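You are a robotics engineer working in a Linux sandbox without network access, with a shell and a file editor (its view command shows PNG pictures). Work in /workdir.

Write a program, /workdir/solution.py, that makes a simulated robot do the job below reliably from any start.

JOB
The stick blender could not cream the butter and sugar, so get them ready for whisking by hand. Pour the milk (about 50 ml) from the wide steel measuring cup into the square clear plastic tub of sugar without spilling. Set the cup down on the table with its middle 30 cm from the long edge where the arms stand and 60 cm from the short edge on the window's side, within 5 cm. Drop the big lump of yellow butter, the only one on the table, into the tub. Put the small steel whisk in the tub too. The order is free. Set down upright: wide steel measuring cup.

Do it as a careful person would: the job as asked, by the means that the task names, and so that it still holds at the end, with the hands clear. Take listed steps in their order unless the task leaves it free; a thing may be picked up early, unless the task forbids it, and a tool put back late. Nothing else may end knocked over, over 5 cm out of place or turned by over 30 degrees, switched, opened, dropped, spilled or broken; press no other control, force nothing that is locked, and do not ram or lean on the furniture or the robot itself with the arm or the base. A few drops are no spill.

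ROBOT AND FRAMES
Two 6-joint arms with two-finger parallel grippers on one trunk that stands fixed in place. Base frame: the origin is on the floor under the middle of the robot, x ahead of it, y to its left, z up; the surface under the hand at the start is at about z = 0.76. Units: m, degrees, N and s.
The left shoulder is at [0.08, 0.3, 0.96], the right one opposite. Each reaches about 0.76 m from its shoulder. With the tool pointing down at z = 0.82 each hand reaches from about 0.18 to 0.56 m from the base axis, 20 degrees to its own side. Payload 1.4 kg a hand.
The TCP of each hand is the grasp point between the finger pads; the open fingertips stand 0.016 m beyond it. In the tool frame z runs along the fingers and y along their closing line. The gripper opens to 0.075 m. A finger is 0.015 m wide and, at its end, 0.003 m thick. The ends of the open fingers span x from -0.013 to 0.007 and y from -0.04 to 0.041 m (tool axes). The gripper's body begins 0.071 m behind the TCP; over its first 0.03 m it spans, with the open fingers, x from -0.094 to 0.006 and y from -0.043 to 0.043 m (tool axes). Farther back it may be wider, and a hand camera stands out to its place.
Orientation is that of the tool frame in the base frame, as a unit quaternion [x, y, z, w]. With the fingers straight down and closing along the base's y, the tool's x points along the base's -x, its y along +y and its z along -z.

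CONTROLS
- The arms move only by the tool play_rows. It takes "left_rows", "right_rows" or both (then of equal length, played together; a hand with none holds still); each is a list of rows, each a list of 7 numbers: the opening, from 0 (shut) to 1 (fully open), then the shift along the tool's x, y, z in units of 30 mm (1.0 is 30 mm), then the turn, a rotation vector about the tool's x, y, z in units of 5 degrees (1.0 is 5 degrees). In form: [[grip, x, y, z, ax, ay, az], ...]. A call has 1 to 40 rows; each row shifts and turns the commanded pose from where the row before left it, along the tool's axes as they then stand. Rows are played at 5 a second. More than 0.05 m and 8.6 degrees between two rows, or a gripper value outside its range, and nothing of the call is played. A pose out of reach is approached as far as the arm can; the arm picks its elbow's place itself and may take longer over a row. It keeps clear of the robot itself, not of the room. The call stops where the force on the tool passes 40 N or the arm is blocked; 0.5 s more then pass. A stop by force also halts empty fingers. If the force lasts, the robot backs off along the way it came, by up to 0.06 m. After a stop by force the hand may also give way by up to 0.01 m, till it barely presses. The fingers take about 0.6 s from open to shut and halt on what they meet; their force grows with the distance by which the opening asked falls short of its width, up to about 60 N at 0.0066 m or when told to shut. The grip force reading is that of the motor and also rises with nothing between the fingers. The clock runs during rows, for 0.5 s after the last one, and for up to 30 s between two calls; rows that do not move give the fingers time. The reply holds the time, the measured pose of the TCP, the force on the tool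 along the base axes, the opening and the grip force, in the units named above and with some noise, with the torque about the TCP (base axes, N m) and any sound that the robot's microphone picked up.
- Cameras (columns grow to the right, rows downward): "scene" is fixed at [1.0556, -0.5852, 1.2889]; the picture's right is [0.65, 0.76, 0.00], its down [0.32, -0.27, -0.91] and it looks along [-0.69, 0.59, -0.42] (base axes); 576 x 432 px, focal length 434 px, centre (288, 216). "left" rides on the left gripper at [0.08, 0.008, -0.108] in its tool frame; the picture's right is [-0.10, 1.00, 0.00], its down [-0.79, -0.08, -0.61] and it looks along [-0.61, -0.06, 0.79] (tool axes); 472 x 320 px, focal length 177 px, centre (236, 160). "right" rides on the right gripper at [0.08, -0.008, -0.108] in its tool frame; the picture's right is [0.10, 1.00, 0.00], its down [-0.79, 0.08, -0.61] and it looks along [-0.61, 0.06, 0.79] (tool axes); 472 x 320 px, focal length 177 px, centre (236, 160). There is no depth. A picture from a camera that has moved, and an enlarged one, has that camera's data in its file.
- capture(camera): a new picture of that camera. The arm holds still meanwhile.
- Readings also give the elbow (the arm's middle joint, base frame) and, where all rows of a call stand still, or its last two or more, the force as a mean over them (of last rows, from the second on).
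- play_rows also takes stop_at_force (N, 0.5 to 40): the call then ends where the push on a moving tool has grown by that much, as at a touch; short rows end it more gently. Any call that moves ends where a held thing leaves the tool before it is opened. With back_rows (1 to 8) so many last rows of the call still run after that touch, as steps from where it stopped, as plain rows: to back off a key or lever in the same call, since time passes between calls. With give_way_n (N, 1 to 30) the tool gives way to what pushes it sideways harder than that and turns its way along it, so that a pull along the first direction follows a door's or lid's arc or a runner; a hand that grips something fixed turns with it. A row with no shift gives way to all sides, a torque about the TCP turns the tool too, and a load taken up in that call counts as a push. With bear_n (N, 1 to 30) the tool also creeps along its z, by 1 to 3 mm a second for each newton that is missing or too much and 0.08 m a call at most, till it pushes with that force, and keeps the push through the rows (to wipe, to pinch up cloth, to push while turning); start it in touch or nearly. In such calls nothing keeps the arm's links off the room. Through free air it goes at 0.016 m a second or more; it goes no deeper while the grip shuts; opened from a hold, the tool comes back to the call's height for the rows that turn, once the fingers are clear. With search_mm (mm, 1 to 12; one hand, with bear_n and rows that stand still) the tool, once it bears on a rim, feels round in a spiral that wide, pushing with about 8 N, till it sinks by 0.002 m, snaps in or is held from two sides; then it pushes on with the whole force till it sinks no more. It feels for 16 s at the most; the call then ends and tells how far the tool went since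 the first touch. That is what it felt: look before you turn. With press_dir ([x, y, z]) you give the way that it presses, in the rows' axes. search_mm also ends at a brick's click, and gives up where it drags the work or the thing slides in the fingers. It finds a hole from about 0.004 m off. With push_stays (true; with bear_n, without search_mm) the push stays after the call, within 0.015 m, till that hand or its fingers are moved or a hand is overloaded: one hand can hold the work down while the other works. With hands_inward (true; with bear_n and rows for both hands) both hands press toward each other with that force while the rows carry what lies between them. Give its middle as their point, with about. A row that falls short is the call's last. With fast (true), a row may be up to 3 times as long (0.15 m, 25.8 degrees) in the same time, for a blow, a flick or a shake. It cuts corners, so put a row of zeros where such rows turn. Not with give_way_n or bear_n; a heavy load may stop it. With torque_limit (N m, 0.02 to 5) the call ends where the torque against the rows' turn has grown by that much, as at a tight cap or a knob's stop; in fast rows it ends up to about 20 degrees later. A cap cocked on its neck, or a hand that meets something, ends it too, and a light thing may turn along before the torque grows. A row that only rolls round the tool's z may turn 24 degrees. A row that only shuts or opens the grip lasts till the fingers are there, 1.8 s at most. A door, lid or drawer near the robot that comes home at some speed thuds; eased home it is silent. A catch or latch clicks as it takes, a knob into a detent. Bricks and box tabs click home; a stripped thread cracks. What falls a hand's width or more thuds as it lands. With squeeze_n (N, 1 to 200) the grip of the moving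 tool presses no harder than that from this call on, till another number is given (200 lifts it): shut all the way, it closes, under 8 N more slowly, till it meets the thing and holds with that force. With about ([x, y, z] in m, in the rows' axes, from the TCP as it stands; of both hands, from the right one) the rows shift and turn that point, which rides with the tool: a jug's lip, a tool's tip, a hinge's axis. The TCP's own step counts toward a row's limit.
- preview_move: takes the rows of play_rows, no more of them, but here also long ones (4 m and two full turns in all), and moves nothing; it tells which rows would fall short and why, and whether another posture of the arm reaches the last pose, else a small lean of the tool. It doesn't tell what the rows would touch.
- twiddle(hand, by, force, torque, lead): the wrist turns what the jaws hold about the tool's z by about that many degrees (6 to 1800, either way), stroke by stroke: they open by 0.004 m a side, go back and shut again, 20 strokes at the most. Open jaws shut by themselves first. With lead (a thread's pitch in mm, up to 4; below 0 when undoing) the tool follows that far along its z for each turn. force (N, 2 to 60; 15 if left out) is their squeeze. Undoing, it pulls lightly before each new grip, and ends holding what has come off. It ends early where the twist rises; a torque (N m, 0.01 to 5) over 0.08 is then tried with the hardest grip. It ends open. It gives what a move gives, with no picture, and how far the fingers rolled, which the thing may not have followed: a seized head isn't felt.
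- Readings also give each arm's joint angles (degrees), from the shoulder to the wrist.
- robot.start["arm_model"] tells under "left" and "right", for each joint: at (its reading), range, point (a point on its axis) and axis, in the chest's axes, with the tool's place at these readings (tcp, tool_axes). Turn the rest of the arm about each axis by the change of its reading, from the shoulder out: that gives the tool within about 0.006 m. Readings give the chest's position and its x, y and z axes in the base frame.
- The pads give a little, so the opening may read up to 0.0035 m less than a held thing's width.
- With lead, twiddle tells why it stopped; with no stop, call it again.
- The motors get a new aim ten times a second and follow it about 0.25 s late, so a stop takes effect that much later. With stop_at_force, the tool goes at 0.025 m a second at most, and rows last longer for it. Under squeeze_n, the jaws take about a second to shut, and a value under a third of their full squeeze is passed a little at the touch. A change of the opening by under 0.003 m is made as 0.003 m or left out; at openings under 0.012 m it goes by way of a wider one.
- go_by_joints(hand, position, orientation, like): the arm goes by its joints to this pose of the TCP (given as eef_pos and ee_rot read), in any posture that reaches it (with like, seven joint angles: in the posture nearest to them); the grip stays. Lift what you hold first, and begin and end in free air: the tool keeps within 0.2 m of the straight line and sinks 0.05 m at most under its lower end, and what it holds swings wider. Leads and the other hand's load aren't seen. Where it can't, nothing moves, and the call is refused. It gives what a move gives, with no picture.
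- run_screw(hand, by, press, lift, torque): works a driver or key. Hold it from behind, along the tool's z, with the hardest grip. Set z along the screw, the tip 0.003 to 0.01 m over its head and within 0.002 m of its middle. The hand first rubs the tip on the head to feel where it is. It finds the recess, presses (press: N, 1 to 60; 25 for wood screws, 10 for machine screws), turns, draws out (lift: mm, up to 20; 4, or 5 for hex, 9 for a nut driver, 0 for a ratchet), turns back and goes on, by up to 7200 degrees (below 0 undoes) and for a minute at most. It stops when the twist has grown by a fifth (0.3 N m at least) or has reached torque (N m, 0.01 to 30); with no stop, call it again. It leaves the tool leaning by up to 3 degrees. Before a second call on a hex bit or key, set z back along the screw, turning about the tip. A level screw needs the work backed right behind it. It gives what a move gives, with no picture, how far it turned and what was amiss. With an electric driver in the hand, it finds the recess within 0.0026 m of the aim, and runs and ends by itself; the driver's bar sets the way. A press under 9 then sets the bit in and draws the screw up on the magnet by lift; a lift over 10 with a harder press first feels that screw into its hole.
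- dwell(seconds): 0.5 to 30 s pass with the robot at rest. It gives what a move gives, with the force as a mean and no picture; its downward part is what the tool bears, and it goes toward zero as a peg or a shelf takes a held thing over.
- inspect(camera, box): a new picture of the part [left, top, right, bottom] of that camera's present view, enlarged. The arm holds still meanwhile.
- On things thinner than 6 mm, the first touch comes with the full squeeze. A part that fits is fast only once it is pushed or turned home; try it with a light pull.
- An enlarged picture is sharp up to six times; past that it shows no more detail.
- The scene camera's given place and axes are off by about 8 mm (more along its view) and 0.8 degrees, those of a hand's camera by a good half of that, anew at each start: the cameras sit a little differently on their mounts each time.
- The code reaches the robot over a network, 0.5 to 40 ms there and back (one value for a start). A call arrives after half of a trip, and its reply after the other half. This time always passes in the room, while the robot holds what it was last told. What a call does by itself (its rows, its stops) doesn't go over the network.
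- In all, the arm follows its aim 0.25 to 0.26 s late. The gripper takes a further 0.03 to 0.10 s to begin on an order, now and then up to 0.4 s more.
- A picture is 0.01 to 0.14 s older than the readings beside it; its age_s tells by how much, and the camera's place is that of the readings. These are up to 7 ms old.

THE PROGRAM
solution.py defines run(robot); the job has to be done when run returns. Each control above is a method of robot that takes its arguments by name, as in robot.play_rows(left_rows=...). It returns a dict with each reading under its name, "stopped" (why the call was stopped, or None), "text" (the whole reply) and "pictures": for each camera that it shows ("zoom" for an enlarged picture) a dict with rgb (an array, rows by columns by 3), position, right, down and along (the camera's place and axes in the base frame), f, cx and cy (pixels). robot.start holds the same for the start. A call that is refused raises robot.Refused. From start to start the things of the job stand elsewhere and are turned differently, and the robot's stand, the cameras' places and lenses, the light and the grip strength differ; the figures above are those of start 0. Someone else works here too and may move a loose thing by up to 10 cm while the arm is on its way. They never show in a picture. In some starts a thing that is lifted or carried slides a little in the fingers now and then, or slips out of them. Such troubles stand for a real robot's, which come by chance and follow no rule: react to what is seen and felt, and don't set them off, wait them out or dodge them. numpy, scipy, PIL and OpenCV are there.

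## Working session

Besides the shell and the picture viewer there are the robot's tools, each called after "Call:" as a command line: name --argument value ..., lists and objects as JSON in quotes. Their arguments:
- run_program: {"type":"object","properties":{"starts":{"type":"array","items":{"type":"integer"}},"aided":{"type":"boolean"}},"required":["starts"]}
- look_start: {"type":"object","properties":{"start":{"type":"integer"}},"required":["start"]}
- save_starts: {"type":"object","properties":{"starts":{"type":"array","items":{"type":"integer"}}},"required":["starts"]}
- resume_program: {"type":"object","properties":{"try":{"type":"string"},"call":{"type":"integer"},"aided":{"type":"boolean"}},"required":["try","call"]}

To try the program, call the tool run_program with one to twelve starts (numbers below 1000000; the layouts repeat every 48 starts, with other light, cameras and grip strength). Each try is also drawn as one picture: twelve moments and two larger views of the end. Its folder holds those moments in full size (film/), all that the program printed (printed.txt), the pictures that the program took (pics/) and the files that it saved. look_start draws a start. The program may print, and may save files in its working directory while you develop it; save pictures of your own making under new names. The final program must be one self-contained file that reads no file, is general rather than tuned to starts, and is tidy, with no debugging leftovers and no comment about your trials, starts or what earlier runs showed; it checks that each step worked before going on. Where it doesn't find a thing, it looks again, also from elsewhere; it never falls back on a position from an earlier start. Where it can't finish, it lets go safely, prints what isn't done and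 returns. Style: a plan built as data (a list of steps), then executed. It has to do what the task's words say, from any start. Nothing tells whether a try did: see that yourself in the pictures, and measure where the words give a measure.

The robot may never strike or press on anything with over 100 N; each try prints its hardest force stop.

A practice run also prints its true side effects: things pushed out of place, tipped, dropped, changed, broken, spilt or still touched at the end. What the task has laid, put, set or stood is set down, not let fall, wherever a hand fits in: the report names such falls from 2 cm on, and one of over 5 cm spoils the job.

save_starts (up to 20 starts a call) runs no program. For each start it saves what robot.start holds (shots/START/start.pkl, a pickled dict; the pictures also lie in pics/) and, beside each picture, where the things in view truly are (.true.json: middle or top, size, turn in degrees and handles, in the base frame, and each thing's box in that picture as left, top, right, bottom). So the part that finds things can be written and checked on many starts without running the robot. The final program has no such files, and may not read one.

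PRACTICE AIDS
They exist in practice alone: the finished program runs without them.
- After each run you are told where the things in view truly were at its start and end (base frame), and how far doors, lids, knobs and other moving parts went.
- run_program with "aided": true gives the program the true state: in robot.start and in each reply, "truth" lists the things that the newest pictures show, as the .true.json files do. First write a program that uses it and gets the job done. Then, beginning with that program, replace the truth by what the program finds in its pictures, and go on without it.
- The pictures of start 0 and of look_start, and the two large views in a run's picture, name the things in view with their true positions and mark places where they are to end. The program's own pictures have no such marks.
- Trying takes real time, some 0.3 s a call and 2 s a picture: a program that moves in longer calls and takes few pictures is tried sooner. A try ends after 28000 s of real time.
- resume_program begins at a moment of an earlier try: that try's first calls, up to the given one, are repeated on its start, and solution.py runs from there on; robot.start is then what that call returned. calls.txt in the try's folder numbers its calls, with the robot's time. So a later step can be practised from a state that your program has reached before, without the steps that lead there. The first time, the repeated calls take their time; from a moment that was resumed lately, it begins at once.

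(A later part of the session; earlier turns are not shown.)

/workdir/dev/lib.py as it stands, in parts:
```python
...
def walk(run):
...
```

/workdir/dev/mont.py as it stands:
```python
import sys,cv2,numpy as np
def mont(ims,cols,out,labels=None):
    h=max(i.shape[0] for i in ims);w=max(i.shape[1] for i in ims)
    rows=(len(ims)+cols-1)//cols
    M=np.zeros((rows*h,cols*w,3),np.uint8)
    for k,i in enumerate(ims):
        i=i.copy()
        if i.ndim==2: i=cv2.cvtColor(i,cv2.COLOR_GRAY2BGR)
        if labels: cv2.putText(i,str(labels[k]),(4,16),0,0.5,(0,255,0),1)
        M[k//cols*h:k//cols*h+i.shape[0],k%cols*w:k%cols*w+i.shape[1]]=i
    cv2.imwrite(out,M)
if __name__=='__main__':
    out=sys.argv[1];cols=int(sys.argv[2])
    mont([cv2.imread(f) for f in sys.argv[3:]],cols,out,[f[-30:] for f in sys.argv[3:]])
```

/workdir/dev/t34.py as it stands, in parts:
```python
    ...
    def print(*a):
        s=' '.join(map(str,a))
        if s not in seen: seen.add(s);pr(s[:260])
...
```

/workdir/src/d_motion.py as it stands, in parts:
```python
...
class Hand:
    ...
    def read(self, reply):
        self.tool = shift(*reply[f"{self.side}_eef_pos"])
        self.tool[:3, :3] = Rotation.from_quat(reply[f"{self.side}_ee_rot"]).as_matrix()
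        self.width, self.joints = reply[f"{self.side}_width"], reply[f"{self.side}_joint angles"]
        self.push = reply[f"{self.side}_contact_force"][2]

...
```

```bash
cd /workdir; cat dev/lib.py; cat dev/logger.py; cat dev/show.py dev/calls.py dev/t46.py; ls runs | tail -30
```

```text
import pickle,sys,glob,re,cv2,numpy as np
sys.path.insert(0,'/workdir/dev')
from mont import mont
np.set_printoptions(precision=1,suppress=True,linewidth=200)
for _f in sorted(glob.glob('/workdir/src/[a-e]*.py')): exec(compile(open(_f).read(),_f,'exec'))
NAMES={'butter piece':'butter','clear plastic tub':'tub','wide steel measuring cup':'cup','small steel whisk':'whisk'}
def true_pose(k,t):
    p=on_table(*t['centre'][:2],t['yaw']+{'cup':-90,'butter':90}.get(k,0))
    return p@shift(x=-0.021) if k=='cup' else p
def walk(run):
    "yields (index,name,kwargs,reply,state) with state: T truth, tool/width/joints per side, corner"
    L=pickle.load(open(run+'/log.pkl','rb'));S={'T':{},'tool':{},'width':{},'joints':{},'corner':None}
    for i,(n,k,o) in enumerate(L):
        for t in o.get('truth',[]):
            if t['name']=='sponge' and S['corner'] is None: S['corner']=np.array(t['centre'][:2])+[-0.12,1.25]
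            if t['name'] in NAMES: S['T']={**S['T'],NAMES[t['name']]:t}
        for s in SIDES:
            if s+'_eef_pos' in o:
                P=shift(*o[s+'_eef_pos']);P[:3,:3]=Rotation.from_quat(o[s+'_ee_rot']).as_matrix()
                S['tool']={**S['tool'],s:P};S['width']={**S['width'],s:o[s+'_width']}
        yield i,n,k,o,dict(S)
RUNS=['runs/006_start0']+sorted(glob.glob('runs/007_*'))
def view_of(k,o,S):
    p=list(o['pictures'].values())[0];c=k['camera']
    return View(p,gripper_covers(S['tool'][c],S['width'][c]) if c!='scene' else ())
def draw(v,name,pose,im=None,z=1):
    if im is None: im=cv2.resize((v.rgb[...,::-1]*(0.6+0.4*v.free[...,None])).astype('u1'),None,fx=z,fy=z,interpolation=cv2.INTER_CUBIC)
    if pose is None: return im
    eye=apply(inverse(pose),[v.eye])
    for p in LOOKS[name][0].parts(eye):
        uv=v.project(apply(pose,p.points).reshape(-1,3))[0]
        col=(0,255,0) if p.cue=='edge' else (255,0,0) if p.weight>0 else (0,0,255)
        for u in uv: cv2.circle(im,tuple(np.clip((u+0.5)*z,-999,9999).astype(int).tolist()),1,col,-1)
    return im
def perr(name,pose,t):
    T=true_pose(name,t);return np.r_[(place_of(pose)-place_of(T))*1000,wrap(yaw_of(pose)-yaw_of(T),LOOKS[name][0].period)]
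def true_views(runs=None,qmin=0.55):
    for run in runs or RUNS:
        C=pickle.load(open(run+'/cams.pkl','rb'))
        for i,n,k,o,S in walk(run):
            j=i-(n=='inspect')
            if n in('capture','inspect') and j in C and C[j][2]>qmin:
                v=view_of(k,o,S);R,t,q=C[j];v.camera=shift(*t);v.camera[:3,:3]=R;v.eye=np.array(t);yield run,i,n,k,v,S
def crop(v,name,pose,size=300,rad=None,marks=True):
    rad=rad or {'cup':.075,'butter':.05,'whisk':.14,'tub':.12}[name]
    c=apply(pose,[{'cup':(0.015,0,.04),'butter':(0,0,.028),'whisk':(0,0,.01),'tub':(0,0,.08)}[name]])[0];u,z=v.project(c);s=size/2/(v.focal*rad/max(z,.05))
    M=np.array([[s,0,size/2-s*u[0]],[0,s,size/2-s*u[1]]]);im=cv2.warpAffine((v.rgb[...,::-1]*(0.6+0.4*v.free[...,None])).astype('u1'),M,(size,size),flags=cv2.INTER_CUBIC)
    if marks:
      for p in LOOKS[name][0].parts(apply(inverse(pose),[v.eye])):
        if p.along is None and marks<2: continue
        for w in v.project(apply(pose,p.points).reshape(-1,3))[0]: cv2.circle(im,tuple(np.clip(M@np.r_[w,1],-999,9999).round().astype(int).tolist()),1,(0,255,0) if p.along is not None else (255,0,0) if p.weight>0 else (0,0,255),-1)
    return im


# ======== dev logger
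import pickle,sys,time,traceback
np.set_printoptions(precision=1,suppress=True,linewidth=200)
NAMES={'butter piece':'butter','clear plastic tub':'tub','wide steel measuring cup':'cup','small steel whisk':'whisk'}
def true_pose(k,t):
    p=on_table(*t['centre'][:2],t['yaw']+{'cup':-90,'butter':90}.get(k,0))
    return p@shift(x=-0.021) if k=='cup' else p
def _tag():
    f=sys._getframe(2);out=[];name=''
    while f:
        if isinstance(f.f_locals.get('self'),Job) and f.f_code.co_name not in('go','look_for_all'):
            out.append(f.f_code.co_name);name=name or (f.f_locals.get('name') if isinstance(f.f_locals.get('name'),str) else '')
        f=f.f_back
    return ' '.join([out[0] if out else '',name or '-',*out[1:]])
class Log:
    def __init__(s,robot): s.r=robot;s.start=robot.start;s.Refused=robot.Refused;s.L=[('start',{},robot.start)];s.T={};s.corner=None;s.t=0;s.note(robot.start,'');s.E=[]
    def note(s,o,tag):
        s.t=o.get('time',s.t)
        for t in o.get('truth',[]):
            k=NAMES.get(t['name'])
            if t['name']=='sponge' and s.corner is None: s.corner=np.array(t['centre'][:2])+[-0.12,1.25]
            if k:
                if k in s.T and np.linalg.norm(np.subtract(t['centre'],s.T[k]['centre']))>0.004 and not(LOG_JOB and LOG_JOB[0].held and LOG_JOB[0].held.name==k): s.p('TRUE',tag[:22],k,s.T[k]['centre'],'->',t['centre'],t['yaw'],t['tilt'])
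                s.T[k]=t
    def p(s,*a): open('dev.txt','a').write(' '.join(map(str,(len(s.L),f't{s.t:.0f}',*a)))+'\n')
    def err(s,k,pose):
        if k not in s.T: return ''
        T=true_pose(k,s.T[k]);return np.r_[(place_of(pose)-place_of(T))*1000,wrap(yaw_of(pose)-yaw_of(T),LOOKS[k][0].period)].round().astype(int)
    def __getattr__(s,n):
        def f(**k):
            tag=_tag()
            try: o=getattr(s.r,n)(**k)
            except s.Refused as e: s.p('REFUSED',n,tag,e);raise
            s.L.append((n,dict(k,tag=tag),o));s.note(o,tag)
            if o.get('stopped'): s.p('STOP',tag,k.get('stop_at_force'),o['stopped'][:60])
            for x in o:
                if 'heard' in x or 'reach' in x: s.p('!!',tag,x,o[x])
            return o
        return f
LOG_JOB=[];_run=run
def run(robot):
    r=Log(robot);t0=time.process_time()
    def after(cls,n,g):
        f=getattr(cls,n)
        def w(me,*a,**k):
            if cls is Job and not LOG_JOB: LOG_JOB.append(me)
            v=f(me,*a,**k);g(me,v,*a);return v
        setattr(cls,n,w)
        for i,st in enumerate(PLAN): PLAN[i]=st._replace(check=w if st.check is f else st.check,actions=[(w,*a[1:]) if a[0] is f else a for a in st.actions])
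    def held(j,t):
        if j.held and j.held.name in r.T:
            n=j.held.name;c={'cup':(0.021,0,0.049),'butter':(0,0,0.028),'whisk':(0,0,0.023)}[n]
            r.p(t,n,'true-believed',((np.array(r.T[n]['centre'])-apply(j.held.hand.tool@inverse(j.held.pose),[c])[0])*1000).round(),'from tub',((np.array(r.T[n]['centre'])-r.T['tub']['centre']-[0,0,.071])*1000).round(),'tilt',r.T[n]['tilt'])
    after(Eyes,'sight',lambda e,v,c,view,n,ar,rad:r.p('  sight',c,n,*((f'{v.score:.2f}',r.err(n,v.pose),'g',r.err(n,grounded(v))[:2]) if v else ['-'])))
    after(Job,'find',lambda j,v,names:r.p('FOUND',*[f'{n} {r.err(n,j.room.things[n]) if n in j.room.things else None}' for n in names]))
    for n in('survey','measure_corner'): after(Job,n,lambda j,v:r.p('GOAL',j.room.goal.round(3).tolist(),'err',None if r.corner is None else ((j.room.goal-r.corner-[.3,-.6])*1000).round()))
    after(Job,'look_at',lambda j,v,h,n,hold:r.p('look_at',n,h.side,hold.pose[:3,2].round(1),hold.pose[:3,0].round(1),'ok' if v else 'AGAIN'))
    after(Job,'close_in',lambda j,v,h,n,hold,seen,tr:r.p('close_in',n,tr,*(['GONE'] if v is None else ['step',((place_of(v)-place_of(seen.pose))*1000).round(),'err',r.err(n,v)])))
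    after(Job,'grasp',lambda j,v,h,n,hold,th:r.p('grasp',n,'ok' if v else 'FAILED',h.width,*(['off',((inverse(hold.pose)@j.held.pose)[:3,3]*1000).round()] if v else [])))
    after(Job,'lower',lambda j,v,tool,b:r.p('lower',j.held.name,'tool-target',((place_of(j.held.hand.tool)-place_of(tool))*1000).round()))
    after(Job,'follow_tub',lambda j,v:(v and r.p('TUB MOVED',r.err('tub',j.room.things['tub']))))
    after(Job,'require_tub_in_place',lambda j,v:held(j,'at tub'))
    after(Job,'choose',lambda j,v,use:r.p('choose',use,round(float(USES[use](j.room,j.held.hand.side,j.held.pose)[0]),2)))
    after(Job,'sugar_whiteness',lambda j,v:r.p('white',{k:round(float(x),2) for k,x in v.items()}))
    for n in('butter_is_in_tub','milk_is_in_tub','cup_is_at_goal','whisk_is_in_tub'): after(Job,n,lambda j,v,n=n:r.p('CHECK',n,v))
    try: _run(r)
    except Exception: traceback.print_exc(file=sys.stdout)
    finally:
        if r.T:
            T=r.T;c=np.array(T['tub']['centre'])
            r.p('END cup-goal',((np.array(T['cup']['centre'][:2])-r.corner-[.3,-.6])*1000).round(),'axis',((place_of(true_pose('cup',T['cup']))[:2]-r.corner-[.3,-.6])*1000).round(),'tilt',T['cup']['tilt'],'butter',((T['butter']['centre']-c)*1000).round(),'whisk',((T['whisk']['centre']-c)*1000).round())
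        r.p('cpu',round(time.process_time()-t0))
        pickle.dump(r.L,open('log.pkl','wb'))
import sys,pickle,cv2,re
from mont import mont
L=pickle.load(open(sys.argv[1]+'/log.pkl','rb'));pat=sys.argv[2];cols=int(sys.argv[3]) if len(sys.argv)>3 else 4;W=int(sys.argv[4]) if len(sys.argv)>4 else 400
ims=[];lab=[]
for i,(n,k,o) in enumerate(L):
    if n in('capture','inspect'):
        t=f"{i} {n[0]} {k['camera']} {k.get('tag','')}"
        if re.search(pat,t):
            im=list(o['pictures'].values())[0]['rgb'][...,::-1];ims.append(cv2.resize(im,(W,W*im.shape[0]//im.shape[1]),interpolation=cv2.INTER_AREA));lab.append(t)
mont(ims,cols,'v/a.png',lab)
from lib import *
a,b=int(sys.argv[2]),int(sys.argv[3])
for i,n,k,o,S in walk(sys.argv[1]):
    if a<=i<=b and n=='play_rows':
        s='left' if 'left_rows' in k else 'right';T=S['tool'][s]
        print(i,k['tag'][:30],s,len(k[s+'_rows']),(place_of(T)*1000).round(),'z',(T[:3,2]*100).round(),'q',np.round(o[s+'_joint angles']),'F',o[s+'_contact_force'],o['left_width' if s=='left' else 'right_width'],[(x,o[x]) for x in o if 'reach' in x])
exec(open('dev/lib.py').read())
def show(run,pat):
    for i,n,k,o,S in walk(run):
        if n=='play_rows' and re.match(pat,k['tag']):
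            s='left' if 'left_rows' in k else 'right';b=S['T']['butter']
            print(i,k['tag'][:14],len(k[s+'_rows']),'g',round(k[s+'_rows'][-1][0],2),k.get('squeeze_n',''),'z',round((S['tool'][s][2,3]-TABLE)*1000),'w',o[s+'_width'],'gf',o[s+'_grasp_force'],'F',o[s+'_contact_force'],'b',b['centre'],b['tilt'],b['size'], [x for x in b if x not in('name','centre','tilt','size','yaw','box')] if i%50==0 else '')
show('runs/012_start19','grasp butter|drop_butter|insert_whisk|lower whisk|let_go - insert')
010_start29
010_start3
010_start4
010_start6
010_start7
010_start9
011_start10
011_start11
011_start12
011_start13
011_start14
011_start15
011_start2
011_start29
011_start4
011_start5
011_start8
011_start9
012_start14
012_start16
012_start18
012_start19
012_start20
012_start21
012_start22
012_start23
012_start24
012_start25
012_start26
012_start27
```

```bash
cd /workdir; cat > dev/t47.py <<'E'
exec(open('dev/lib.py').read())
for run in sorted(glob.glob('runs/011_*')+glob.glob('runs/012_*')):
    try: W=list(walk(run))
    except Exception as e: continue
    out=[]
    for j,(i,n,k,o,S) in enumerate(W):
        if n=='play_rows' and k.get('squeeze_n')==6:
            s='left' if 'left_rows' in k else 'right'
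            seq=[(o2[s+'_width'],o2[s+'_grasp_force']) for (_,n2,k2,o2,_) in W[j-1:j+7] if n2=='play_rows' and s+'_rows' in k2]
            out.append(' '.join(f'{w*1000:.1f}/{g}' for w,g in seq))
    print(run[5:],' | '.join(out))
    del W
E
python3 dev/t47.py; cat runs/012_start19/printed.txt | tail; ls runs/012_start19
```

```text
011_start10 66.0/0.1 31.9/8.4 8.4/0.2 66.0/0.1 66.0/0.0 66.0/0.1 | 66.0/0.0 31.7/11.5 31.7/6.4 0.0/0.1 0.0/0.1 66.0/0.1
011_start11 65.9/0.0 34.6/6.5 34.6/6.5 34.6/6.9 34.6/6.9 34.6/6.3
011_start12 65.9/0.0 34.6/5.3 34.6/5.6 34.6/5.3 34.6/6.4
011_start13 66.1/0.1 33.9/7.5 33.9/7.6 33.9/7.5 33.9/7.4
011_start14 66.0/0.1 31.9/6.9 26.5/6.4 26.5/6.8 26.5/6.4
011_start15 65.9/0.1 34.8/5.8 34.8/5.3 34.8/4.8 34.8/5.2 34.8/4.8
011_start2 66.0/0.1 34.1/4.9 33.8/5.0 33.8/4.8 33.8/5.2 33.8/4.8
011_start29 66.0/0.1 30.8/4.0 27.3/5.1 27.3/5.2 27.3/5.5 27.3/5.7
011_start4 66.0/0.1 33.4/5.0 33.4/5.3 33.4/5.3 33.4/5.0 33.4/5.5
011_start5 66.0/0.0 34.1/5.4 34.1/5.0 34.1/4.4 34.1/5.5
011_start8 65.9/0.1 33.9/8.0 33.9/7.8 33.9/8.3 33.9/7.6 33.9/7.3
011_start9 66.0/0.0 35.8/3.7 35.8/3.5 35.8/3.8 35.8/3.9 35.8/4.0
012_start16 66.1/0.1 31.9/6.8 31.9/7.2 31.9/7.6 31.9/7.1 31.9/7.2
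012_start18 66.0/0.0 34.1/8.2 34.1/8.3 34.1/7.8 34.1/7.6 34.1/8.2
012_start19 66.0/0.1 33.6/12.5 31.6/7.2 31.2/6.5 31.2/5.8
012_start20 66.0/0.0 36.9/6.2 36.9/6.2 36.9/5.6 36.9/6.4 36.9/6.5
012_start21 66.0/0.0 32.7/7.3 32.7/7.5 19.1/0.1 0.0/23.4 66.0/0.2 | 66.0/0.1 58.4/5.7 58.4/5.8 39.3/0.1 0.0/7.6 65.7/0.0 | 65.7/0.2 55.1/7.3 55.1/7.1 55.1/7.1 55.1/6.9 55.1/7.4
012_start22 66.0/0.1 30.9/8.2 30.4/4.7 13.9/0.0 0.0/11.9 65.6/0.1 | 66.0/0.1 53.0/11.0 53.0/7.9 53.0/7.9 53.0/7.7 53.0/8.2
012_start23 66.0/0.1 34.5/5.8 34.5/5.8 33.2/6.1 33.2/5.4
012_start24 66.0/0.1 35.7/4.5 35.7/4.5 35.7/4.1 35.7/4.9 35.7/4.4
012_start25 66.0/0.2 33.0/5.1 33.0/5.4 33.0/5.1 33.0/5.1 33.0/5.8
All done.
calls.txt
dev.txt
film
film.png
log.pkl
pics
printed.txt
solution.py
```

```bash
cd /workdir; python3 dev/t46.py; grep -v ' sight ' runs/012_start19/dev.txt | cut -c1-170
```

```text
103 grasp butter t 3 g 0.88  z 61 w 0.066 gf 0.1 F [0.5, -0.8, 2.2] b [0.33, -0.171, 0.789] 0 [0.037, 0.055, 0.058] 
104 grasp butter t 3 g 0.88  z 58 w 0.066 gf 0.1 F [-0.6, -0.4, 2.0] b [0.33, -0.171, 0.789] 0 [0.037, 0.055, 0.058] 
105 grasp butter t 8 g 0.88  z 22 w 0.066 gf 0.1 F [0.0, -0.2, 2.3] b [0.33, -0.171, 0.789] 0 [0.037, 0.055, 0.058] 
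106 grasp butter t 2 g 0.0 6 z 20 w 0.0336 gf 12.5 F [-2.3, -0.3, 0.4] b [0.329, -0.17, 0.789] 0 [0.037, 0.055, 0.058] 
107 grasp butter t 10 g 0.0  z 58 w 0.0316 gf 7.2 F [0.1, -0.1, -3.4] b [0.327, -0.171, 0.826] 1 [0.037, 0.055, 0.058] 
109 drop_butter - 18 g 0.0  z 200 w 0.0312 gf 6.5 F [-4.6, 0.2, -1.4] b [0.584, -0.244, 0.968] 33 [0.037, 0.055, 0.058] 
111 drop_butter - 5 g 0.0  z 158 w 0.0312 gf 5.8 F [3.5, 1.2, 2.0] b [0.587, -0.244, 0.925] 33 [0.037, 0.055, 0.058] 
113 drop_butter - 2 g 0.75  z 158 w 0.0564 gf 0.0 F [1.9, 0.7, 0.5] b [0.6, -0.257, 0.805] 23 [0.037, 0.055, 0.058] 
114 drop_butter - 5 g 0.75  z 201 w 0.0564 gf 0.1 F [-7.7, -1.3, -1.8] b [0.6, -0.258, 0.805] 24 [0.037, 0.055, 0.058] 
206 insert_whisk - 35 g 0.0  z 368 w 0.016 gf 59.5 F [-5.8, -0.3, -2.7] b [0.6, -0.267, 0.799] 47 [0.037, 0.055, 0.058] 
207 insert_whisk - 4 g 0.0  z 379 w 0.016 gf 58.7 F [-4.8, -1.2, -2.8] b [0.6, -0.267, 0.799] 47 [0.037, 0.055, 0.058] 
208 insert_whisk - 3 g 0.0  z 377 w 0.016 gf 59.3 F [2.6, 0.7, 0.9] b [0.6, -0.267, 0.799] 47 [0.037, 0.055, 0.058] 
210 insert_whisk - 12 g 0.0  z 247 w 0.016 gf 59.1 F [-1.4, -0.4, 1.6] b [0.6, -0.267, 0.799] 47 [0.037, 0.055, 0.058] 
212 lower whisk in 7 g 0.0  z 222 w 0.016 gf 59.1 F [0.3, -0.1, 1.8] b [0.6, -0.267, 0.799] 47 [0.037, 0.055, 0.058] 
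213 lower whisk in 2 g 0.0  z 214 w 0.016 gf 58.9 F [0.7, 0.1, 3.6] b [0.6, -0.267, 0.799] 47 [0.037, 0.055, 0.058] 
214 lower whisk in 2 g 0.0  z 207 w 0.016 gf 58.9 F [-0.4, 0.2, 2.4] b [0.6, -0.267, 0.799] 46 [0.037, 0.055, 0.058] 
215 lower whisk in 2 g 0.0  z 204 w 0.016 gf 58.7 F [-0.8, 0.4, 1.6] b [0.6, -0.266, 0.798] 41 [0.037, 0.055, 0.058] 
216 lower whisk in 2 g 0.0  z 199 w 0.016 gf 59.0 F [-0.4, 0.8, 3.0] b [0.6, -0.266, 0.798] 37 [0.037, 0.055, 0.058] 
217 lower whisk in 2 g 0.0  z 193 w 0.016 gf 58.6 F [-0.6, -0.2, 2.4] b [0.6, -0.268, 0.798] 39 [0.037, 0.055, 0.058] 
218 lower whisk in 2 g 0.0  z 189 w 0.016 gf 58.9 F [2.1, 1.2, 2.3] b [0.601, -0.268, 0.798] 37 [0.037, 0.055, 0.058] 
219 lower whisk in 1 g 0.0  z 188 w 0.016 gf 58.6 F [0.8, -0.1, -1.5] b [0.6, -0.268, 0.798] 37 [0.037, 0.055, 0.058] 
220 let_go - inser 2 g 0.53  z 188 w 0.04 gf 0.1 F [1.1, 0.6, 0.5] b [0.599, -0.268, 0.798] 41 [0.037, 0.055, 0.058] 
221 let_go - inser 5 g 0.53  z 192 w 0.04 gf 0.1 F [4.1, 0.5, -1.6] b [0.599, -0.268, 0.798] 41 [0.037, 0.055, 0.058] 
222 insert_whisk - 16 g 0.53  z 376 w 0.04 gf 0.1 F [-5.1, 0.4, -2.0] b [0.599, -0.268, 0.798] 41 [0.037, 0.055, 0.058] 
86 t72 FOUND tub [-1 -1  0  1] butter [-2 -1  0  2] cup [-3 12  0  3] whisk [3 2 0 2]
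94 t84 GOAL [0.54, 0.144] err [10. 44.]
96 t117 GOAL [0.54, 0.11] err [10. 10.]
100 t125 look_at butter right [ 0.  0. -1.] [-1.  0. -0.] ok
103 t131 close_in butter False step [-2. -0. -1.] err [-3  5 -1  4]
108 t145 grasp butter ok 0.0316 off [ 2. -1.  4.]
109 t145 choose drop 0.79
111 t150 at tub butter true-believed [ 1.  1. -3.] from tub [-4.  0. 66.] tilt 33
113 t152 at tub butter true-believed [ 1.  1. -3.] from tub [-2.  0. 23.] tilt 33
121 t159 CHECK butter_is_in_tub True
124 t165 look_at cup left [ 0.3 -0.  -1. ] [-1.  -0.  -0.3] ok
128 t172 close_in cup False step [-3. -0. -1.] err [ 3 -2  9 -3]
135 t186 grasp cup ok 0.0164 off [-4. -1. -8.]
142 t200 lower cup tool-target [ 2. -2.  8.]
148 t212 look_at cup right [-0.8  0.  -0.5] [ 0.5 -0.  -0.8] ok
151 t218 close_in cup False step [-4.  3. -2.] err [-1  8  0 -3]
159 t233 grasp cup ok 0.0164 off [-2. -1.  0.]
160 t233 choose pour 0.69
163 t233 white {'scene': 1.13}
167 t245 at tub cup true-believed [-2. -2. -1.] from tub [ -7. -60. 116.] tilt 3
178 t278 white {'scene': 1.38}
178 t278 CHECK milk_is_in_tub True
184 t297 lower cup tool-target [3. 2. 4.]
190 t308 CHECK cup_is_at_goal True
194 t318 look_at whisk right [ 0.2  0.  -1. ] [1.  0.  0.2] ok
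197 t323 close_in whisk False step [ 3. -0.  5.] err [0 3 0 1]
205 t338 grasp whisk ok 0.016 off [-1. -0.  1.]
206 t338 choose insert 1.0
210 t350 at tub whisk true-believed [ 4.  3. -6.] from tub [ -1.   1. 162.] tilt 86
212 t354 at tub whisk true-believed [ 4.  2. -6.] from tub [-4.  0. 32.] tilt 86
220 t365 lower whisk tool-target [5. 3. 3.]
229 t375 CHECK whisk_is_in_tub True
229 t375 END cup-goal [6. 1.] axis [22. 14.] tilt 0 butter [ 10. -24. -33.] whisk [ 14. -17.  32.]
229 t375 cpu 156
```

```bash
cd /workdir; ls runs | head -40; grep -n "squeeze_n\|SQUEEZE =" runs/00[1-9]_start0/solution.py | cut -c1-200 | head -30
```

```text
003_start3
004_start0
005_start12
006_start0
007_start1
007_start2
007_start3
007_start4
007_start5
007_start6
007_start7
007_start8
008_start0
008_start1
009_start1
009_start6
010_start1
010_start10
010_start12
010_start17
010_start2
010_start28
010_start29
010_start3
010_start4
010_start6
010_start7
010_start9
011_start10
011_start11
011_start12
011_start13
011_start14
011_start15
011_start2
011_start29
011_start4
011_start5
011_start8
011_start9
runs/006_start0/solution.py:605:            h.set_fingers(0,squeeze_n=6 if n=='butter' else 35);info(h,'shut');shot(h.side,'shut '+n)
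runs/008_start0/solution.py:937:SQUEEZE = {"butter": 6, "cup": 35, "whisk": 35}
runs/008_start0/solution.py:1174:        hand.set_fingers(0, squeeze_n=SQUEEZE[name])
```

```bash
cd /workdir; for s in 18 23; do echo == $s; grep -n "cup" runs/012_start$s/dev.txt | cut -c1-150 | head -120; cat runs/012_start$s/printed.txt; done
```

```text
== 18
3:6 t2   sight right cup 0.97 [-7 -4 -1  5] g [-8 -5]
7:12 t6   sight right cup -
11:18 t10   sight right cup 0.80 [  0  -6 -31   5] g [-17 -60]
15:24 t16   sight left cup 0.95 [11 12 15 -1] g [21  5]
19:30 t20   sight left cup -
23:36 t23   sight left cup 0.72 [ 21  30 -22   7] g [ 7 60]
27:41 t23   sight scene cup 0.82 [  7 -19  -7   1] g [ 25 -25]
29:41 t23 FOUND tub [19 -8  0  4] butter [12 -6  0  4] cup [11 -8  0 -1] whisk [ 27 -11   0   5]
45:80 t81   sight left cup 0.52 [ 90 -95  -2  15] g [ 84 -87]
46:83 t85   sight left cup 0.59 [ 26 -36  10  -3] g [ 48 -54]
47:87 t89   sight left cup -
48:87 t89 look_at cup left [-0.9  0.  -0.4] [ 0.4 -0.  -0.9] AGAIN
49:90 t94   sight left cup 0.84 [15  8  8 -2] g [20  4]
50:92 t98   sight left cup -
51:95 t102   sight left cup 0.72 [ 22  29 -24   7] g [ 7 60]
52:98 t107   sight right cup 0.96 [-8 -4 -1  5] g [-8 -5]
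53:101 t110   sight right cup -
54:104 t114   sight right cup 0.80 [  1  -2 -33   5] g [-17 -59]
55:106 t114   sight scene cup 0.83 [  8 -20  -7   1] g [ 24 -25]
56:106 t114 FOUND cup [10  1  0  7]
57:109 t123   sight left cup 0.54 [  87 -114    4   -6] g [ 103 -134]
58:112 t126   sight left cup 0.63 [ 24 -35   9  20] g [ 31 -58]
59:112 t126 look_at cup left [-0.9  0.  -0.4] [ 0.4 -0.  -0.9] AGAIN
60:115 t130   sight left cup 0.57 [ 33 -29  -1   0] g [ 31 -28]
61:118 t134   sight left cup 0.63 [ 21 -13  13   4] g [ 31 -28]
62:118 t134 look_at cup left [-0.7  0.  -0.7] [ 0.7 -0.  -0.7] ok
63:121 t139 close_in cup False step [-2. -4. -2.] err [ 20 -16  11   4]
64:124 t146 TRUE grasp cup take cup [0.371, 0.06, 0.808] -> [0.372, 0.066, 0.808] -148.0 0
65:127 t151 TRUE grasp cup take cup [0.372, 0.066, 0.808] -> [0.369, 0.07, 0.808] -147.0 0
66:129 t156 grasp cup FAILED 0.0495
67:132 t158   sight left cup 0.55 [ 75 -99   0  -8] g [ 73 -98]
68:135 t161   sight left cup 0.63 [ 25 -36   7  16] g [ 30 -57]
69:138 t165   sight left cup 0.61 [ 54 -57  14  -6] g [ 114 -107]
70:138 t165 look_at cup left [-0.9  0.  -0.4] [ 0.4 -0.  -0.9] AGAIN
71:141 t168   sight left cup 0.68 [ 18 -12  13   9] g [ 34 -52]
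72:144 t170   sight left cup 0.57 [ 75 -94   4  -8] g [  91 -113]
73:147 t174   sight left cup 0.64 [ 21 -24  11  11] g [ 29 -54]
74:147 t174 look_at cup left [-0.9  0.  -0.4] [ 0.4 -0.  -0.9] AGAIN
75:150 t176   sight left cup 0.58 [ 68 -81   8  -7] g [  99 -113]
76:153 t179   sight left cup 0.67 [ 16 -14  15  14] g [ 31 -61]
77:156 t182   sight left cup 0.60 [ 69 -75  11  -8] g [ 116 -122]
78:156 t182 look_at cup left [-0.9  0.  -0.4] [ 0.4 -0.  -0.9] AGAIN
79:159 t185   sight left cup 0.69 [ 16 -12  14  13] g [ 27 -55]
80:162 t188   sight left cup 0.57 [ 71 -78  10  -7] g [ 114 -122]
81:165 t190   sight left cup 0.69 [ 15 -11  16  12] g [ 29 -60]
82:165 t190 look_at cup left [-0.9  0.  -0.4] [ 0.4 -0.  -0.9] AGAIN
83:168 t194   sight left cup 0.59 [ 71 -79  -1  -4] g [ 69 -77]
84:171 t196   sight left cup 0.63 [ 27 -31  11  11] g [ 40 -62]
85:174 t199   sight left cup 0.55 [ 156 -127   -8 -165] g [120 -93]
86:174 t199 look_at cup left [-0.9  0.  -0.4] [ 0.4 -0.  -0.9] AGAIN
88:178 t208   sight right cup -
89:178 t208 look_at cup right [ 0.5 -0.  -0.9] [ 0.9 -0.   0.5] AGAIN
90:181 t214   sight right cup 0.94 [-7 -6  0  4] g [-7 -6]
91:183 t218   sight right cup -
92:186 t221   sight right cup 0.80 [  1   0 -35   4] g [-18 -61]
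93:189 t224   sight left cup 0.87 [11 10 13  1] g [20  4]
94:191 t227   sight left cup -
95:194 t231   sight left cup 0.72 [ 17  38 -18   1] g [ 6 61]
96:196 t231   sight scene cup 0.81 [-14 -12 -16   1] g [ 25 -25]
97:196 t231 FOUND cup [8 1 0 4]
98:199 t237   sight left cup 0.73 [18 -7 21  7] g [ 82 -94]
99:199 t237 look_at cup left [-0.9  0.  -0.4] [ 0.4 -0.  -0.9] ok
100:202 t241 close_in cup False step [-3. -6.  0.] err [ 15 -13  21   5]
101:206 t249 TRUE grasp cup take cup [0.369, 0.07, 0.808] -> [0.375, 0.075, 0.809] -149.0 1
102:210 t256 grasp cup ok 0.0152 off [-14.   0.  -4.]
105:217 t265 at tub cup true-believed [-11.  17.  -0.] from tub [  6.  63. 120.] tilt 2
108:235 t313 lower cup tool-target [ 6. -2.  4.]
109:240 t321   sight left cup 0.63 [ 22   6  15 -14] g [37  4]
110:240 t321 CHECK cup_is_at_goal True
121:275 t384 END cup-goal [ 3. 46.] axis [24. 48.] tilt 0 butter [  3. -26. -35.] whisk [-25. -16.  25.]
pour the milk into the tub: the cup could not be taken
All done.
== 23
3:7 t2   sight right cup -
7:13 t6   sight right cup 0.64 [ 43  40 -10   3] g [35 33]
11:18 t11   sight right cup 0.74 [ 13 -24  16  -3] g [35  4]
15:24 t16   sight left cup -
19:30 t20   sight left cup 0.94 [-21  -6 -15   8] g [-30   3]
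23:36 t24   sight left cup 0.90 [  0 -21  34   8] g [ 48 -93]
27:41 t24   sight scene cup 0.94 [-4  2 -5 -3] g [2 1]
29:42 t24 FOUND tub [12 12  0 -3] butter [2 7 0 0] cup [-4  4  0  8] whisk [15  6  0 -5]
51:94 t99   sight right cup 0.68 [ 4 14 19 -9] g [ 30 111]
52:97 t103   sight right cup 0.55 [ 45 115   8  10] g [ 71 163]
53:100 t106   sight right cup 0.61 [  9  37  13 -20] g [10 73]
54:100 t106 look_at cup right [-0.9  0.  -0.4] [ 0.4 -0.  -0.9] AGAIN
55:103 t111   sight right cup 0.66 [ 35  66   9 140] g [ 71 104]
56:103 t111 look_at cup right [-0.9  0.  -0.4] [ 0.4 -0.  -0.9] AGAIN
57:106 t120   sight left cup -
58:106 t120 look_at cup left [ 0.6  0.  -0.8] [-0.8  0.  -0.6] AGAIN
59:108 t124   sight left cup -
60:111 t128   sight left cup 0.93 [-22  -4 -15   9] g [-30   5]
61:114 t132   sight left cup 0.88 [  0 -21  34  11] g [ 49 -94]
62:118 t137   sight right cup -
63:121 t142   sight right cup 0.63 [ 43  42 -13   3] g [33 34]
64:125 t145   sight right cup -
65:127 t145   sight scene cup 0.95 [-2  2 -2  7] g [1 2]
66:127 t145 FOUND cup [-10   4   0   9]
67:130 t152   sight right cup 0.67 [ 4 20 18 -8] g [ 33 110]
68:134 t155   sight right cup 0.52 [ 46 109  10  11] g [ 82 167]
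69:138 t159   sight right cup -
70:138 t159 look_at cup right [-0.9  0.  -0.4] [ 0.4 -0.  -0.9] AGAIN
71:142 t164   sight right cup -
72:145 t169   sight right cup 0.64 [ 44  39 -11   3] g [35 31]
73:148 t172   sight right cup 0.73 [ 16 -19  13  -2] g [34  3]
74:150 t176   sight left cup -
75:153 t179   sight left cup 0.94 [-21  -3 -16   9] g [-30   6]
76:156 t183   sight left cup 0.88 [  1 -21  34  11] g [ 49 -93]
77:158 t183   sight scene cup 0.95 [-3  2 -3  7] g [1 1]
78:158 t183 FOUND cup [-7  4  0  9]
79:161 t188   sight right cup 0.57 [15 43 13 -6] g [ 37 108]
80:164 t191   sight right cup 0.57 [ 44 110  -6 167] g [28 83]
81:164 t191 look_at cup right [-0.9  0.  -0.4] [ 0.4 -0.  -0.9] AGAIN
82:167 t200   sight left cup -
83:167 t200 look_at cup left [ 0.6 -0.2 -0.8] [-0.7  0.3 -0.6] AGAIN
84:169 t203   sight left cup -
85:172 t206   sight left cup 0.93 [-22  -3 -16   9] g [-31   6]
86:175 t210   sight left cup 0.88 [  1 -22  33  10] g [ 47 -91]
87:179 t213   sight right cup -
88:182 t217   sight right cup 0.65 [ 41  42 -12   5] g [32 34]
89:185 t220   sight right cup 0.73 [ 13 -23  16  -2] g [34  4]
90:187 t220   sight scene cup 0.95 [-3  2 -3  7] g [1 2]
91:187 t220 FOUND cup [-7  4  0  9]
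92:190 t226   sight right cup 0.67 [ 6 23 17 -9] g [ 32 107]
93:193 t229   sight right cup 0.55 [ 47 107  10   9] g [ 83 163]
94:196 t231   sight right cup 0.55 [ 9 34 11 -9] g [15 63]
95:196 t231 look_at cup right [-0.9  0.  -0.4] [ 0.4 -0.  -0.9] AGAIN
96:199 t234   sight right cup 0.54 [43 99 11  9] g [ 81 155]
97:202 t238   sight right cup 0.57 [12 31 11 -9] g [19 64]
98:205 t241   sight right cup 0.55 [ 44 103  -1 164] g [41 98]
99:205 t241 look_at cup right [-0.9  0.  -0.4] [ 0.4 -0.  -0.9] AGAIN
101:208 t249   sight left cup -
102:208 t249 look_at cup left [ 0.6 -0.2 -0.8] [-0.7  0.3 -0.6] AGAIN
103:210 t253   sight left cup -
104:213 t256   sight left cup 0.93 [-22  -3 -15   9] g [-30   5]
105:216 t259   sight left cup 0.88 [  1 -22  34  10] g [ 49 -94]
106:220 t263   sight right cup -
107:223 t268   sight right cup 0.65 [ 46  44 -18   5] g [32 32]
108:227 t271   sight right cup -
109:229 t271   sight scene cup 0.95 [-2  2 -2  7] g [1 2]
110:229 t271 FOUND cup [-10   4   0   9]
111:232 t277   sight right cup 0.67 [ 3 17 19 -1] g [ 32 105]
112:232 t277 look_at cup right [-0.9  0.  -0.4] [ 0.4 -0.  -0.9] ok
113:235 t281 close_in cup False step [-3.  3.  3.] err [ 1 21 22  0]
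114:241 t292 grasp cup ok 0.0161 off [-18.   1. -11.]
117:248 t301 at tub cup true-believed [-9. -6.  1.] from tub [ -2. -52. 122.] tilt 1
120:268 t354 lower cup tool-target [5. 4. 6.]
121:274 t367   sight left cup 0.83 [  0  -6 -27  14] g [-28  10]
122:274 t367 CHECK cup_is_at_goal True
140:334 t475 END cup-goal [ -3. -36.] axis [ 15. -25.] tilt 0 butter [ 20. -12. -36.] whisk [17.  6. 31.]
pour the milk into the tub: the cup could not be taken
All done.
```

```bash
cd /workdir; cd dev; sed -n 1,12p mont.py; cd ..; PYTHONPATH=dev python3 dev/show.py runs/012_start18 '^(79|80|82|83|85|86|113|114|116|117|120|198|199|201) ' 4 450; PYTHONPATH=dev python3 dev/calls.py runs/012_start18 118 130;  PYTHONPATH=dev python3 dev/calls.py runs/012_start18 199 212
```

```text
import sys,cv2,numpy as np
def mont(ims,cols,out,labels=None):
    h=max(i.shape[0] for i in ims);w=max(i.shape[1] for i in ims)
    rows=(len(ims)+cols-1)//cols
    M=np.zeros((rows*h,cols*w,3),np.uint8)
    for k,i in enumerate(ims):
        i=i.copy()
        if i.ndim==2: i=cv2.cvtColor(i,cv2.COLOR_GRAY2BGR)
        if labels: cv2.putText(i,str(labels[k]),(4,16),0,0.5,(0,255,0),1)
        M[k//cols*h:k//cols*h+i.shape[0],k%cols*w:k%cols*w+i.shape[1]]=i
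    cv2.imwrite(out,M)
if __name__=='__main__':Traceback (most recent call last):
  File "/workdir/dev/show.py", line 1, in <module>
    import sys,pickle,cv2,re
ModuleNotFoundError: No module named 'cv2'
Traceback (most recent call last):
  File "/workdir/dev/calls.py", line 1, in <module>
    from lib import *
  File "/workdir/dev/lib.py", line 1, in <module>
    import pickle,sys,glob,re,cv2,numpy as np
ModuleNotFoundError: No module named 'cv2'
Traceback (most recent call last):
  File "/workdir/dev/calls.py", line 1, in <module>
    from lib import *
  File "/workdir/dev/lib.py", line 1, in <module>
    import pickle,sys,glob,re,cv2,numpy as np
ModuleNotFoundError: No module named 'cv2'
```

View /workdir/v/a.png

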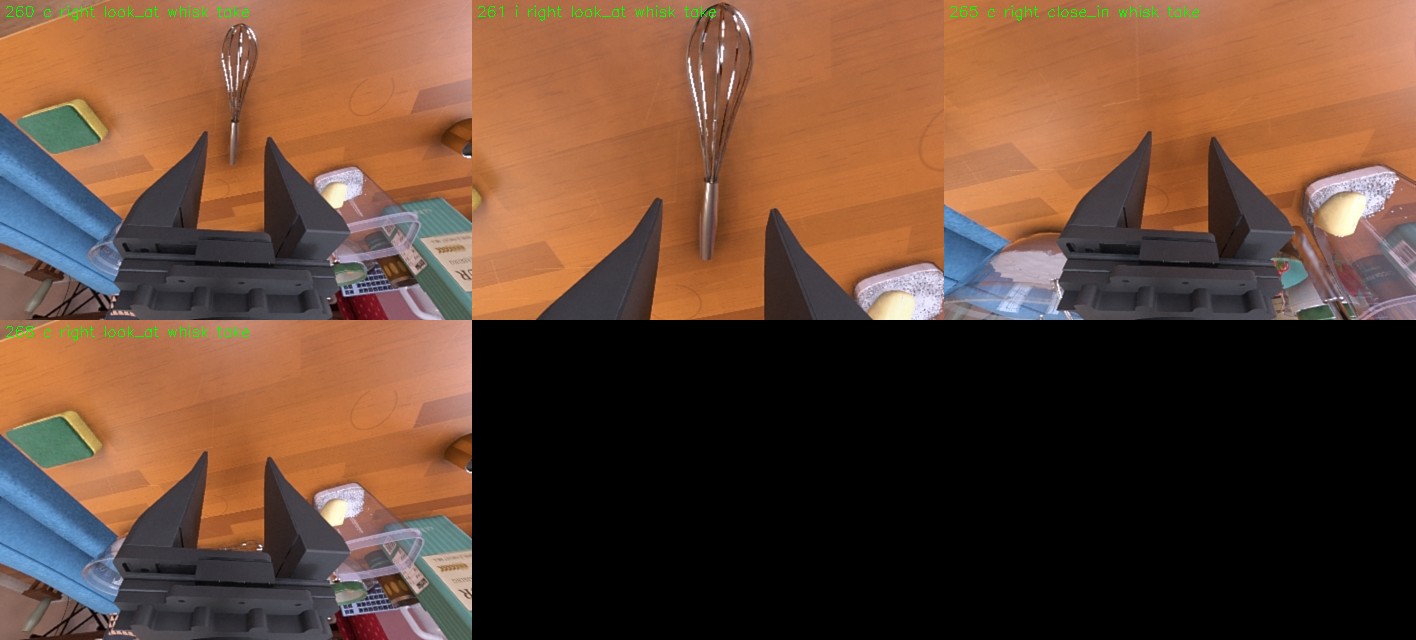

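```bash
cd /workdir; python3 dev/show.py runs/012_start18 '^(78|79|81|82|85|86|116|117|120|197|198|201) ' 4 450; python3 dev/calls.py runs/012_start18 118 130;  python3 dev/calls.py runs/012_start18 199 212
```

```text
118 close_in cup take left 5 [351.  96. 875.] z [ 44. -56. -70.] q [ 30.  -1.   0. 140.  -3.  75. -16.] F [-0.9, 0.3, 2.1] 0.0499 []
119 close_in cup take left 3 [350.  97. 872.] z [ 44. -56. -70.] q [ 30.  -0.   0. 141.  -4.  75. -16.] F [0.1, -1.2, 2.3] 0.0499 []
121 grasp cup take left 3 [351.  90. 863.] z [ 45. -55. -71.] q [ 31.   2.   0. 141.  -6.  76. -14.] F [-2.7, 2.7, 1.6] 0.0499 []
122 grasp cup take left 9 [367.  70. 837.] z [ 45. -55. -71.] q [ 33.  11.   0. 138. -12.  77. -13.] F [-2.6, 2.9, 1.1] 0.0499 []
123 grasp cup take left 2 [372.  66. 842.] z [ 46. -55. -70.] q [ 33.  12.   0. 137. -13.  78. -12.] F [0.9, 1.0, 2.7] 0.0 []
124 grasp cup take left 2 [372.  67. 841.] z [ 46. -55. -70.] q [ 33.  12.   0. 137. -12.  78. -12.] F [1.5, -0.5, 0.2] 0.0499 []
125 grasp cup take left 4 [372.  67. 833.] z [ 46. -55. -70.] q [ 33.  13.   0. 137. -15.  78. -12.] F [0.8, 0.5, 2.5] 0.0499 []
126 grasp cup take left 2 [372.  66. 833.] z [ 46. -55. -70.] q [ 33.  13.   0. 137. -15.  78. -12.] F [-0.7, 0.5, 1.5] 0.0 []
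127 let_go cup grasp take left 2 [372.  67. 832.] z [ 46. -55. -70.] q [ 33.  13.   0. 138. -15.  78. -12.] F [0.2, 1.0, 1.7] 0.0495 []
128 let_go cup grasp take left 8 [340. 104. 879.] z [ 46. -54. -71.] q [ 30.  -4.   0. 143.  -2.  76. -14.] F [5.2, -3.5, -2.0] 0.0495 []
129 look_at cup take left 5 [322. 125. 896.] z [ 57. -69. -45.] q [ 23. -17.   0. 162. -25.  66. -13.] F [3.3, -2.6, -0.5] 0.0495 []
199 close_in cup take left 5 [336. 117. 867.] z [ 59. -68. -44.] q [ 24.  -4.   0. 164. -41.  68. -12.] F [-2.1, 2.5, 1.2] 0.0495 []
200 close_in cup take left 3 [338. 115. 869.] z [ 59. -68. -44.] q [ 24.  -4.   0. 163. -41.  68. -12.] F [-1.6, 1.4, 1.4] 0.0495 []
202 grasp cup take left 3 [343. 106. 864.] z [ 57. -69. -44.] q [ 25.  -0.   0. 161. -42.  67. -12.] F [1.9, 1.3, -1.2] 0.0495 []
203 grasp cup take left 3 [342. 104. 863.] z [ 57. -69. -44.] q [ 26.   0.   0. 161. -42.  68. -12.] F [-1.1, 2.1, -0.4] 0.0495 []
204 grasp cup take left 8 [362.  81. 848.] z [ 56. -70. -44.] q [ 28.  11.   0. 156. -48.  69. -10.] F [-1.5, 1.8, 3.5] 0.0495 []
205 grasp cup take left 2 [363.  79. 849.] z [ 56. -70. -44.] q [ 28.  11.   0. 155. -48.  69. -10.] F [-1.4, 2.4, 0.7] 0.0143 []
206 grasp cup take left 2 [363.  79. 849.] z [ 56. -70. -44.] q [ 28.  11.   0. 155. -48.  70. -10.] F [-0.7, 0.4, -0.2] 0.0504 []
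207 grasp cup take left 4 [364.  78. 842.] z [ 57. -70. -44.] q [ 28.  13.   0. 155. -51.  70. -10.] F [-0.3, 0.7, 3.2] 0.0504 []
208 grasp cup take left 2 [364.  78. 841.] z [ 56. -70. -44.] q [ 28.  13.   0. 156. -51.  70. -10.] F [0.2, 1.8, 1.1] 0.0152 []
209 grasp cup take left 8 [359.  83. 862.] z [ 55. -69. -47.] q [ 28.   5.   0. 154. -38.  70. -10.] F [0.6, 0.1, -4.7] 0.0152 []
```

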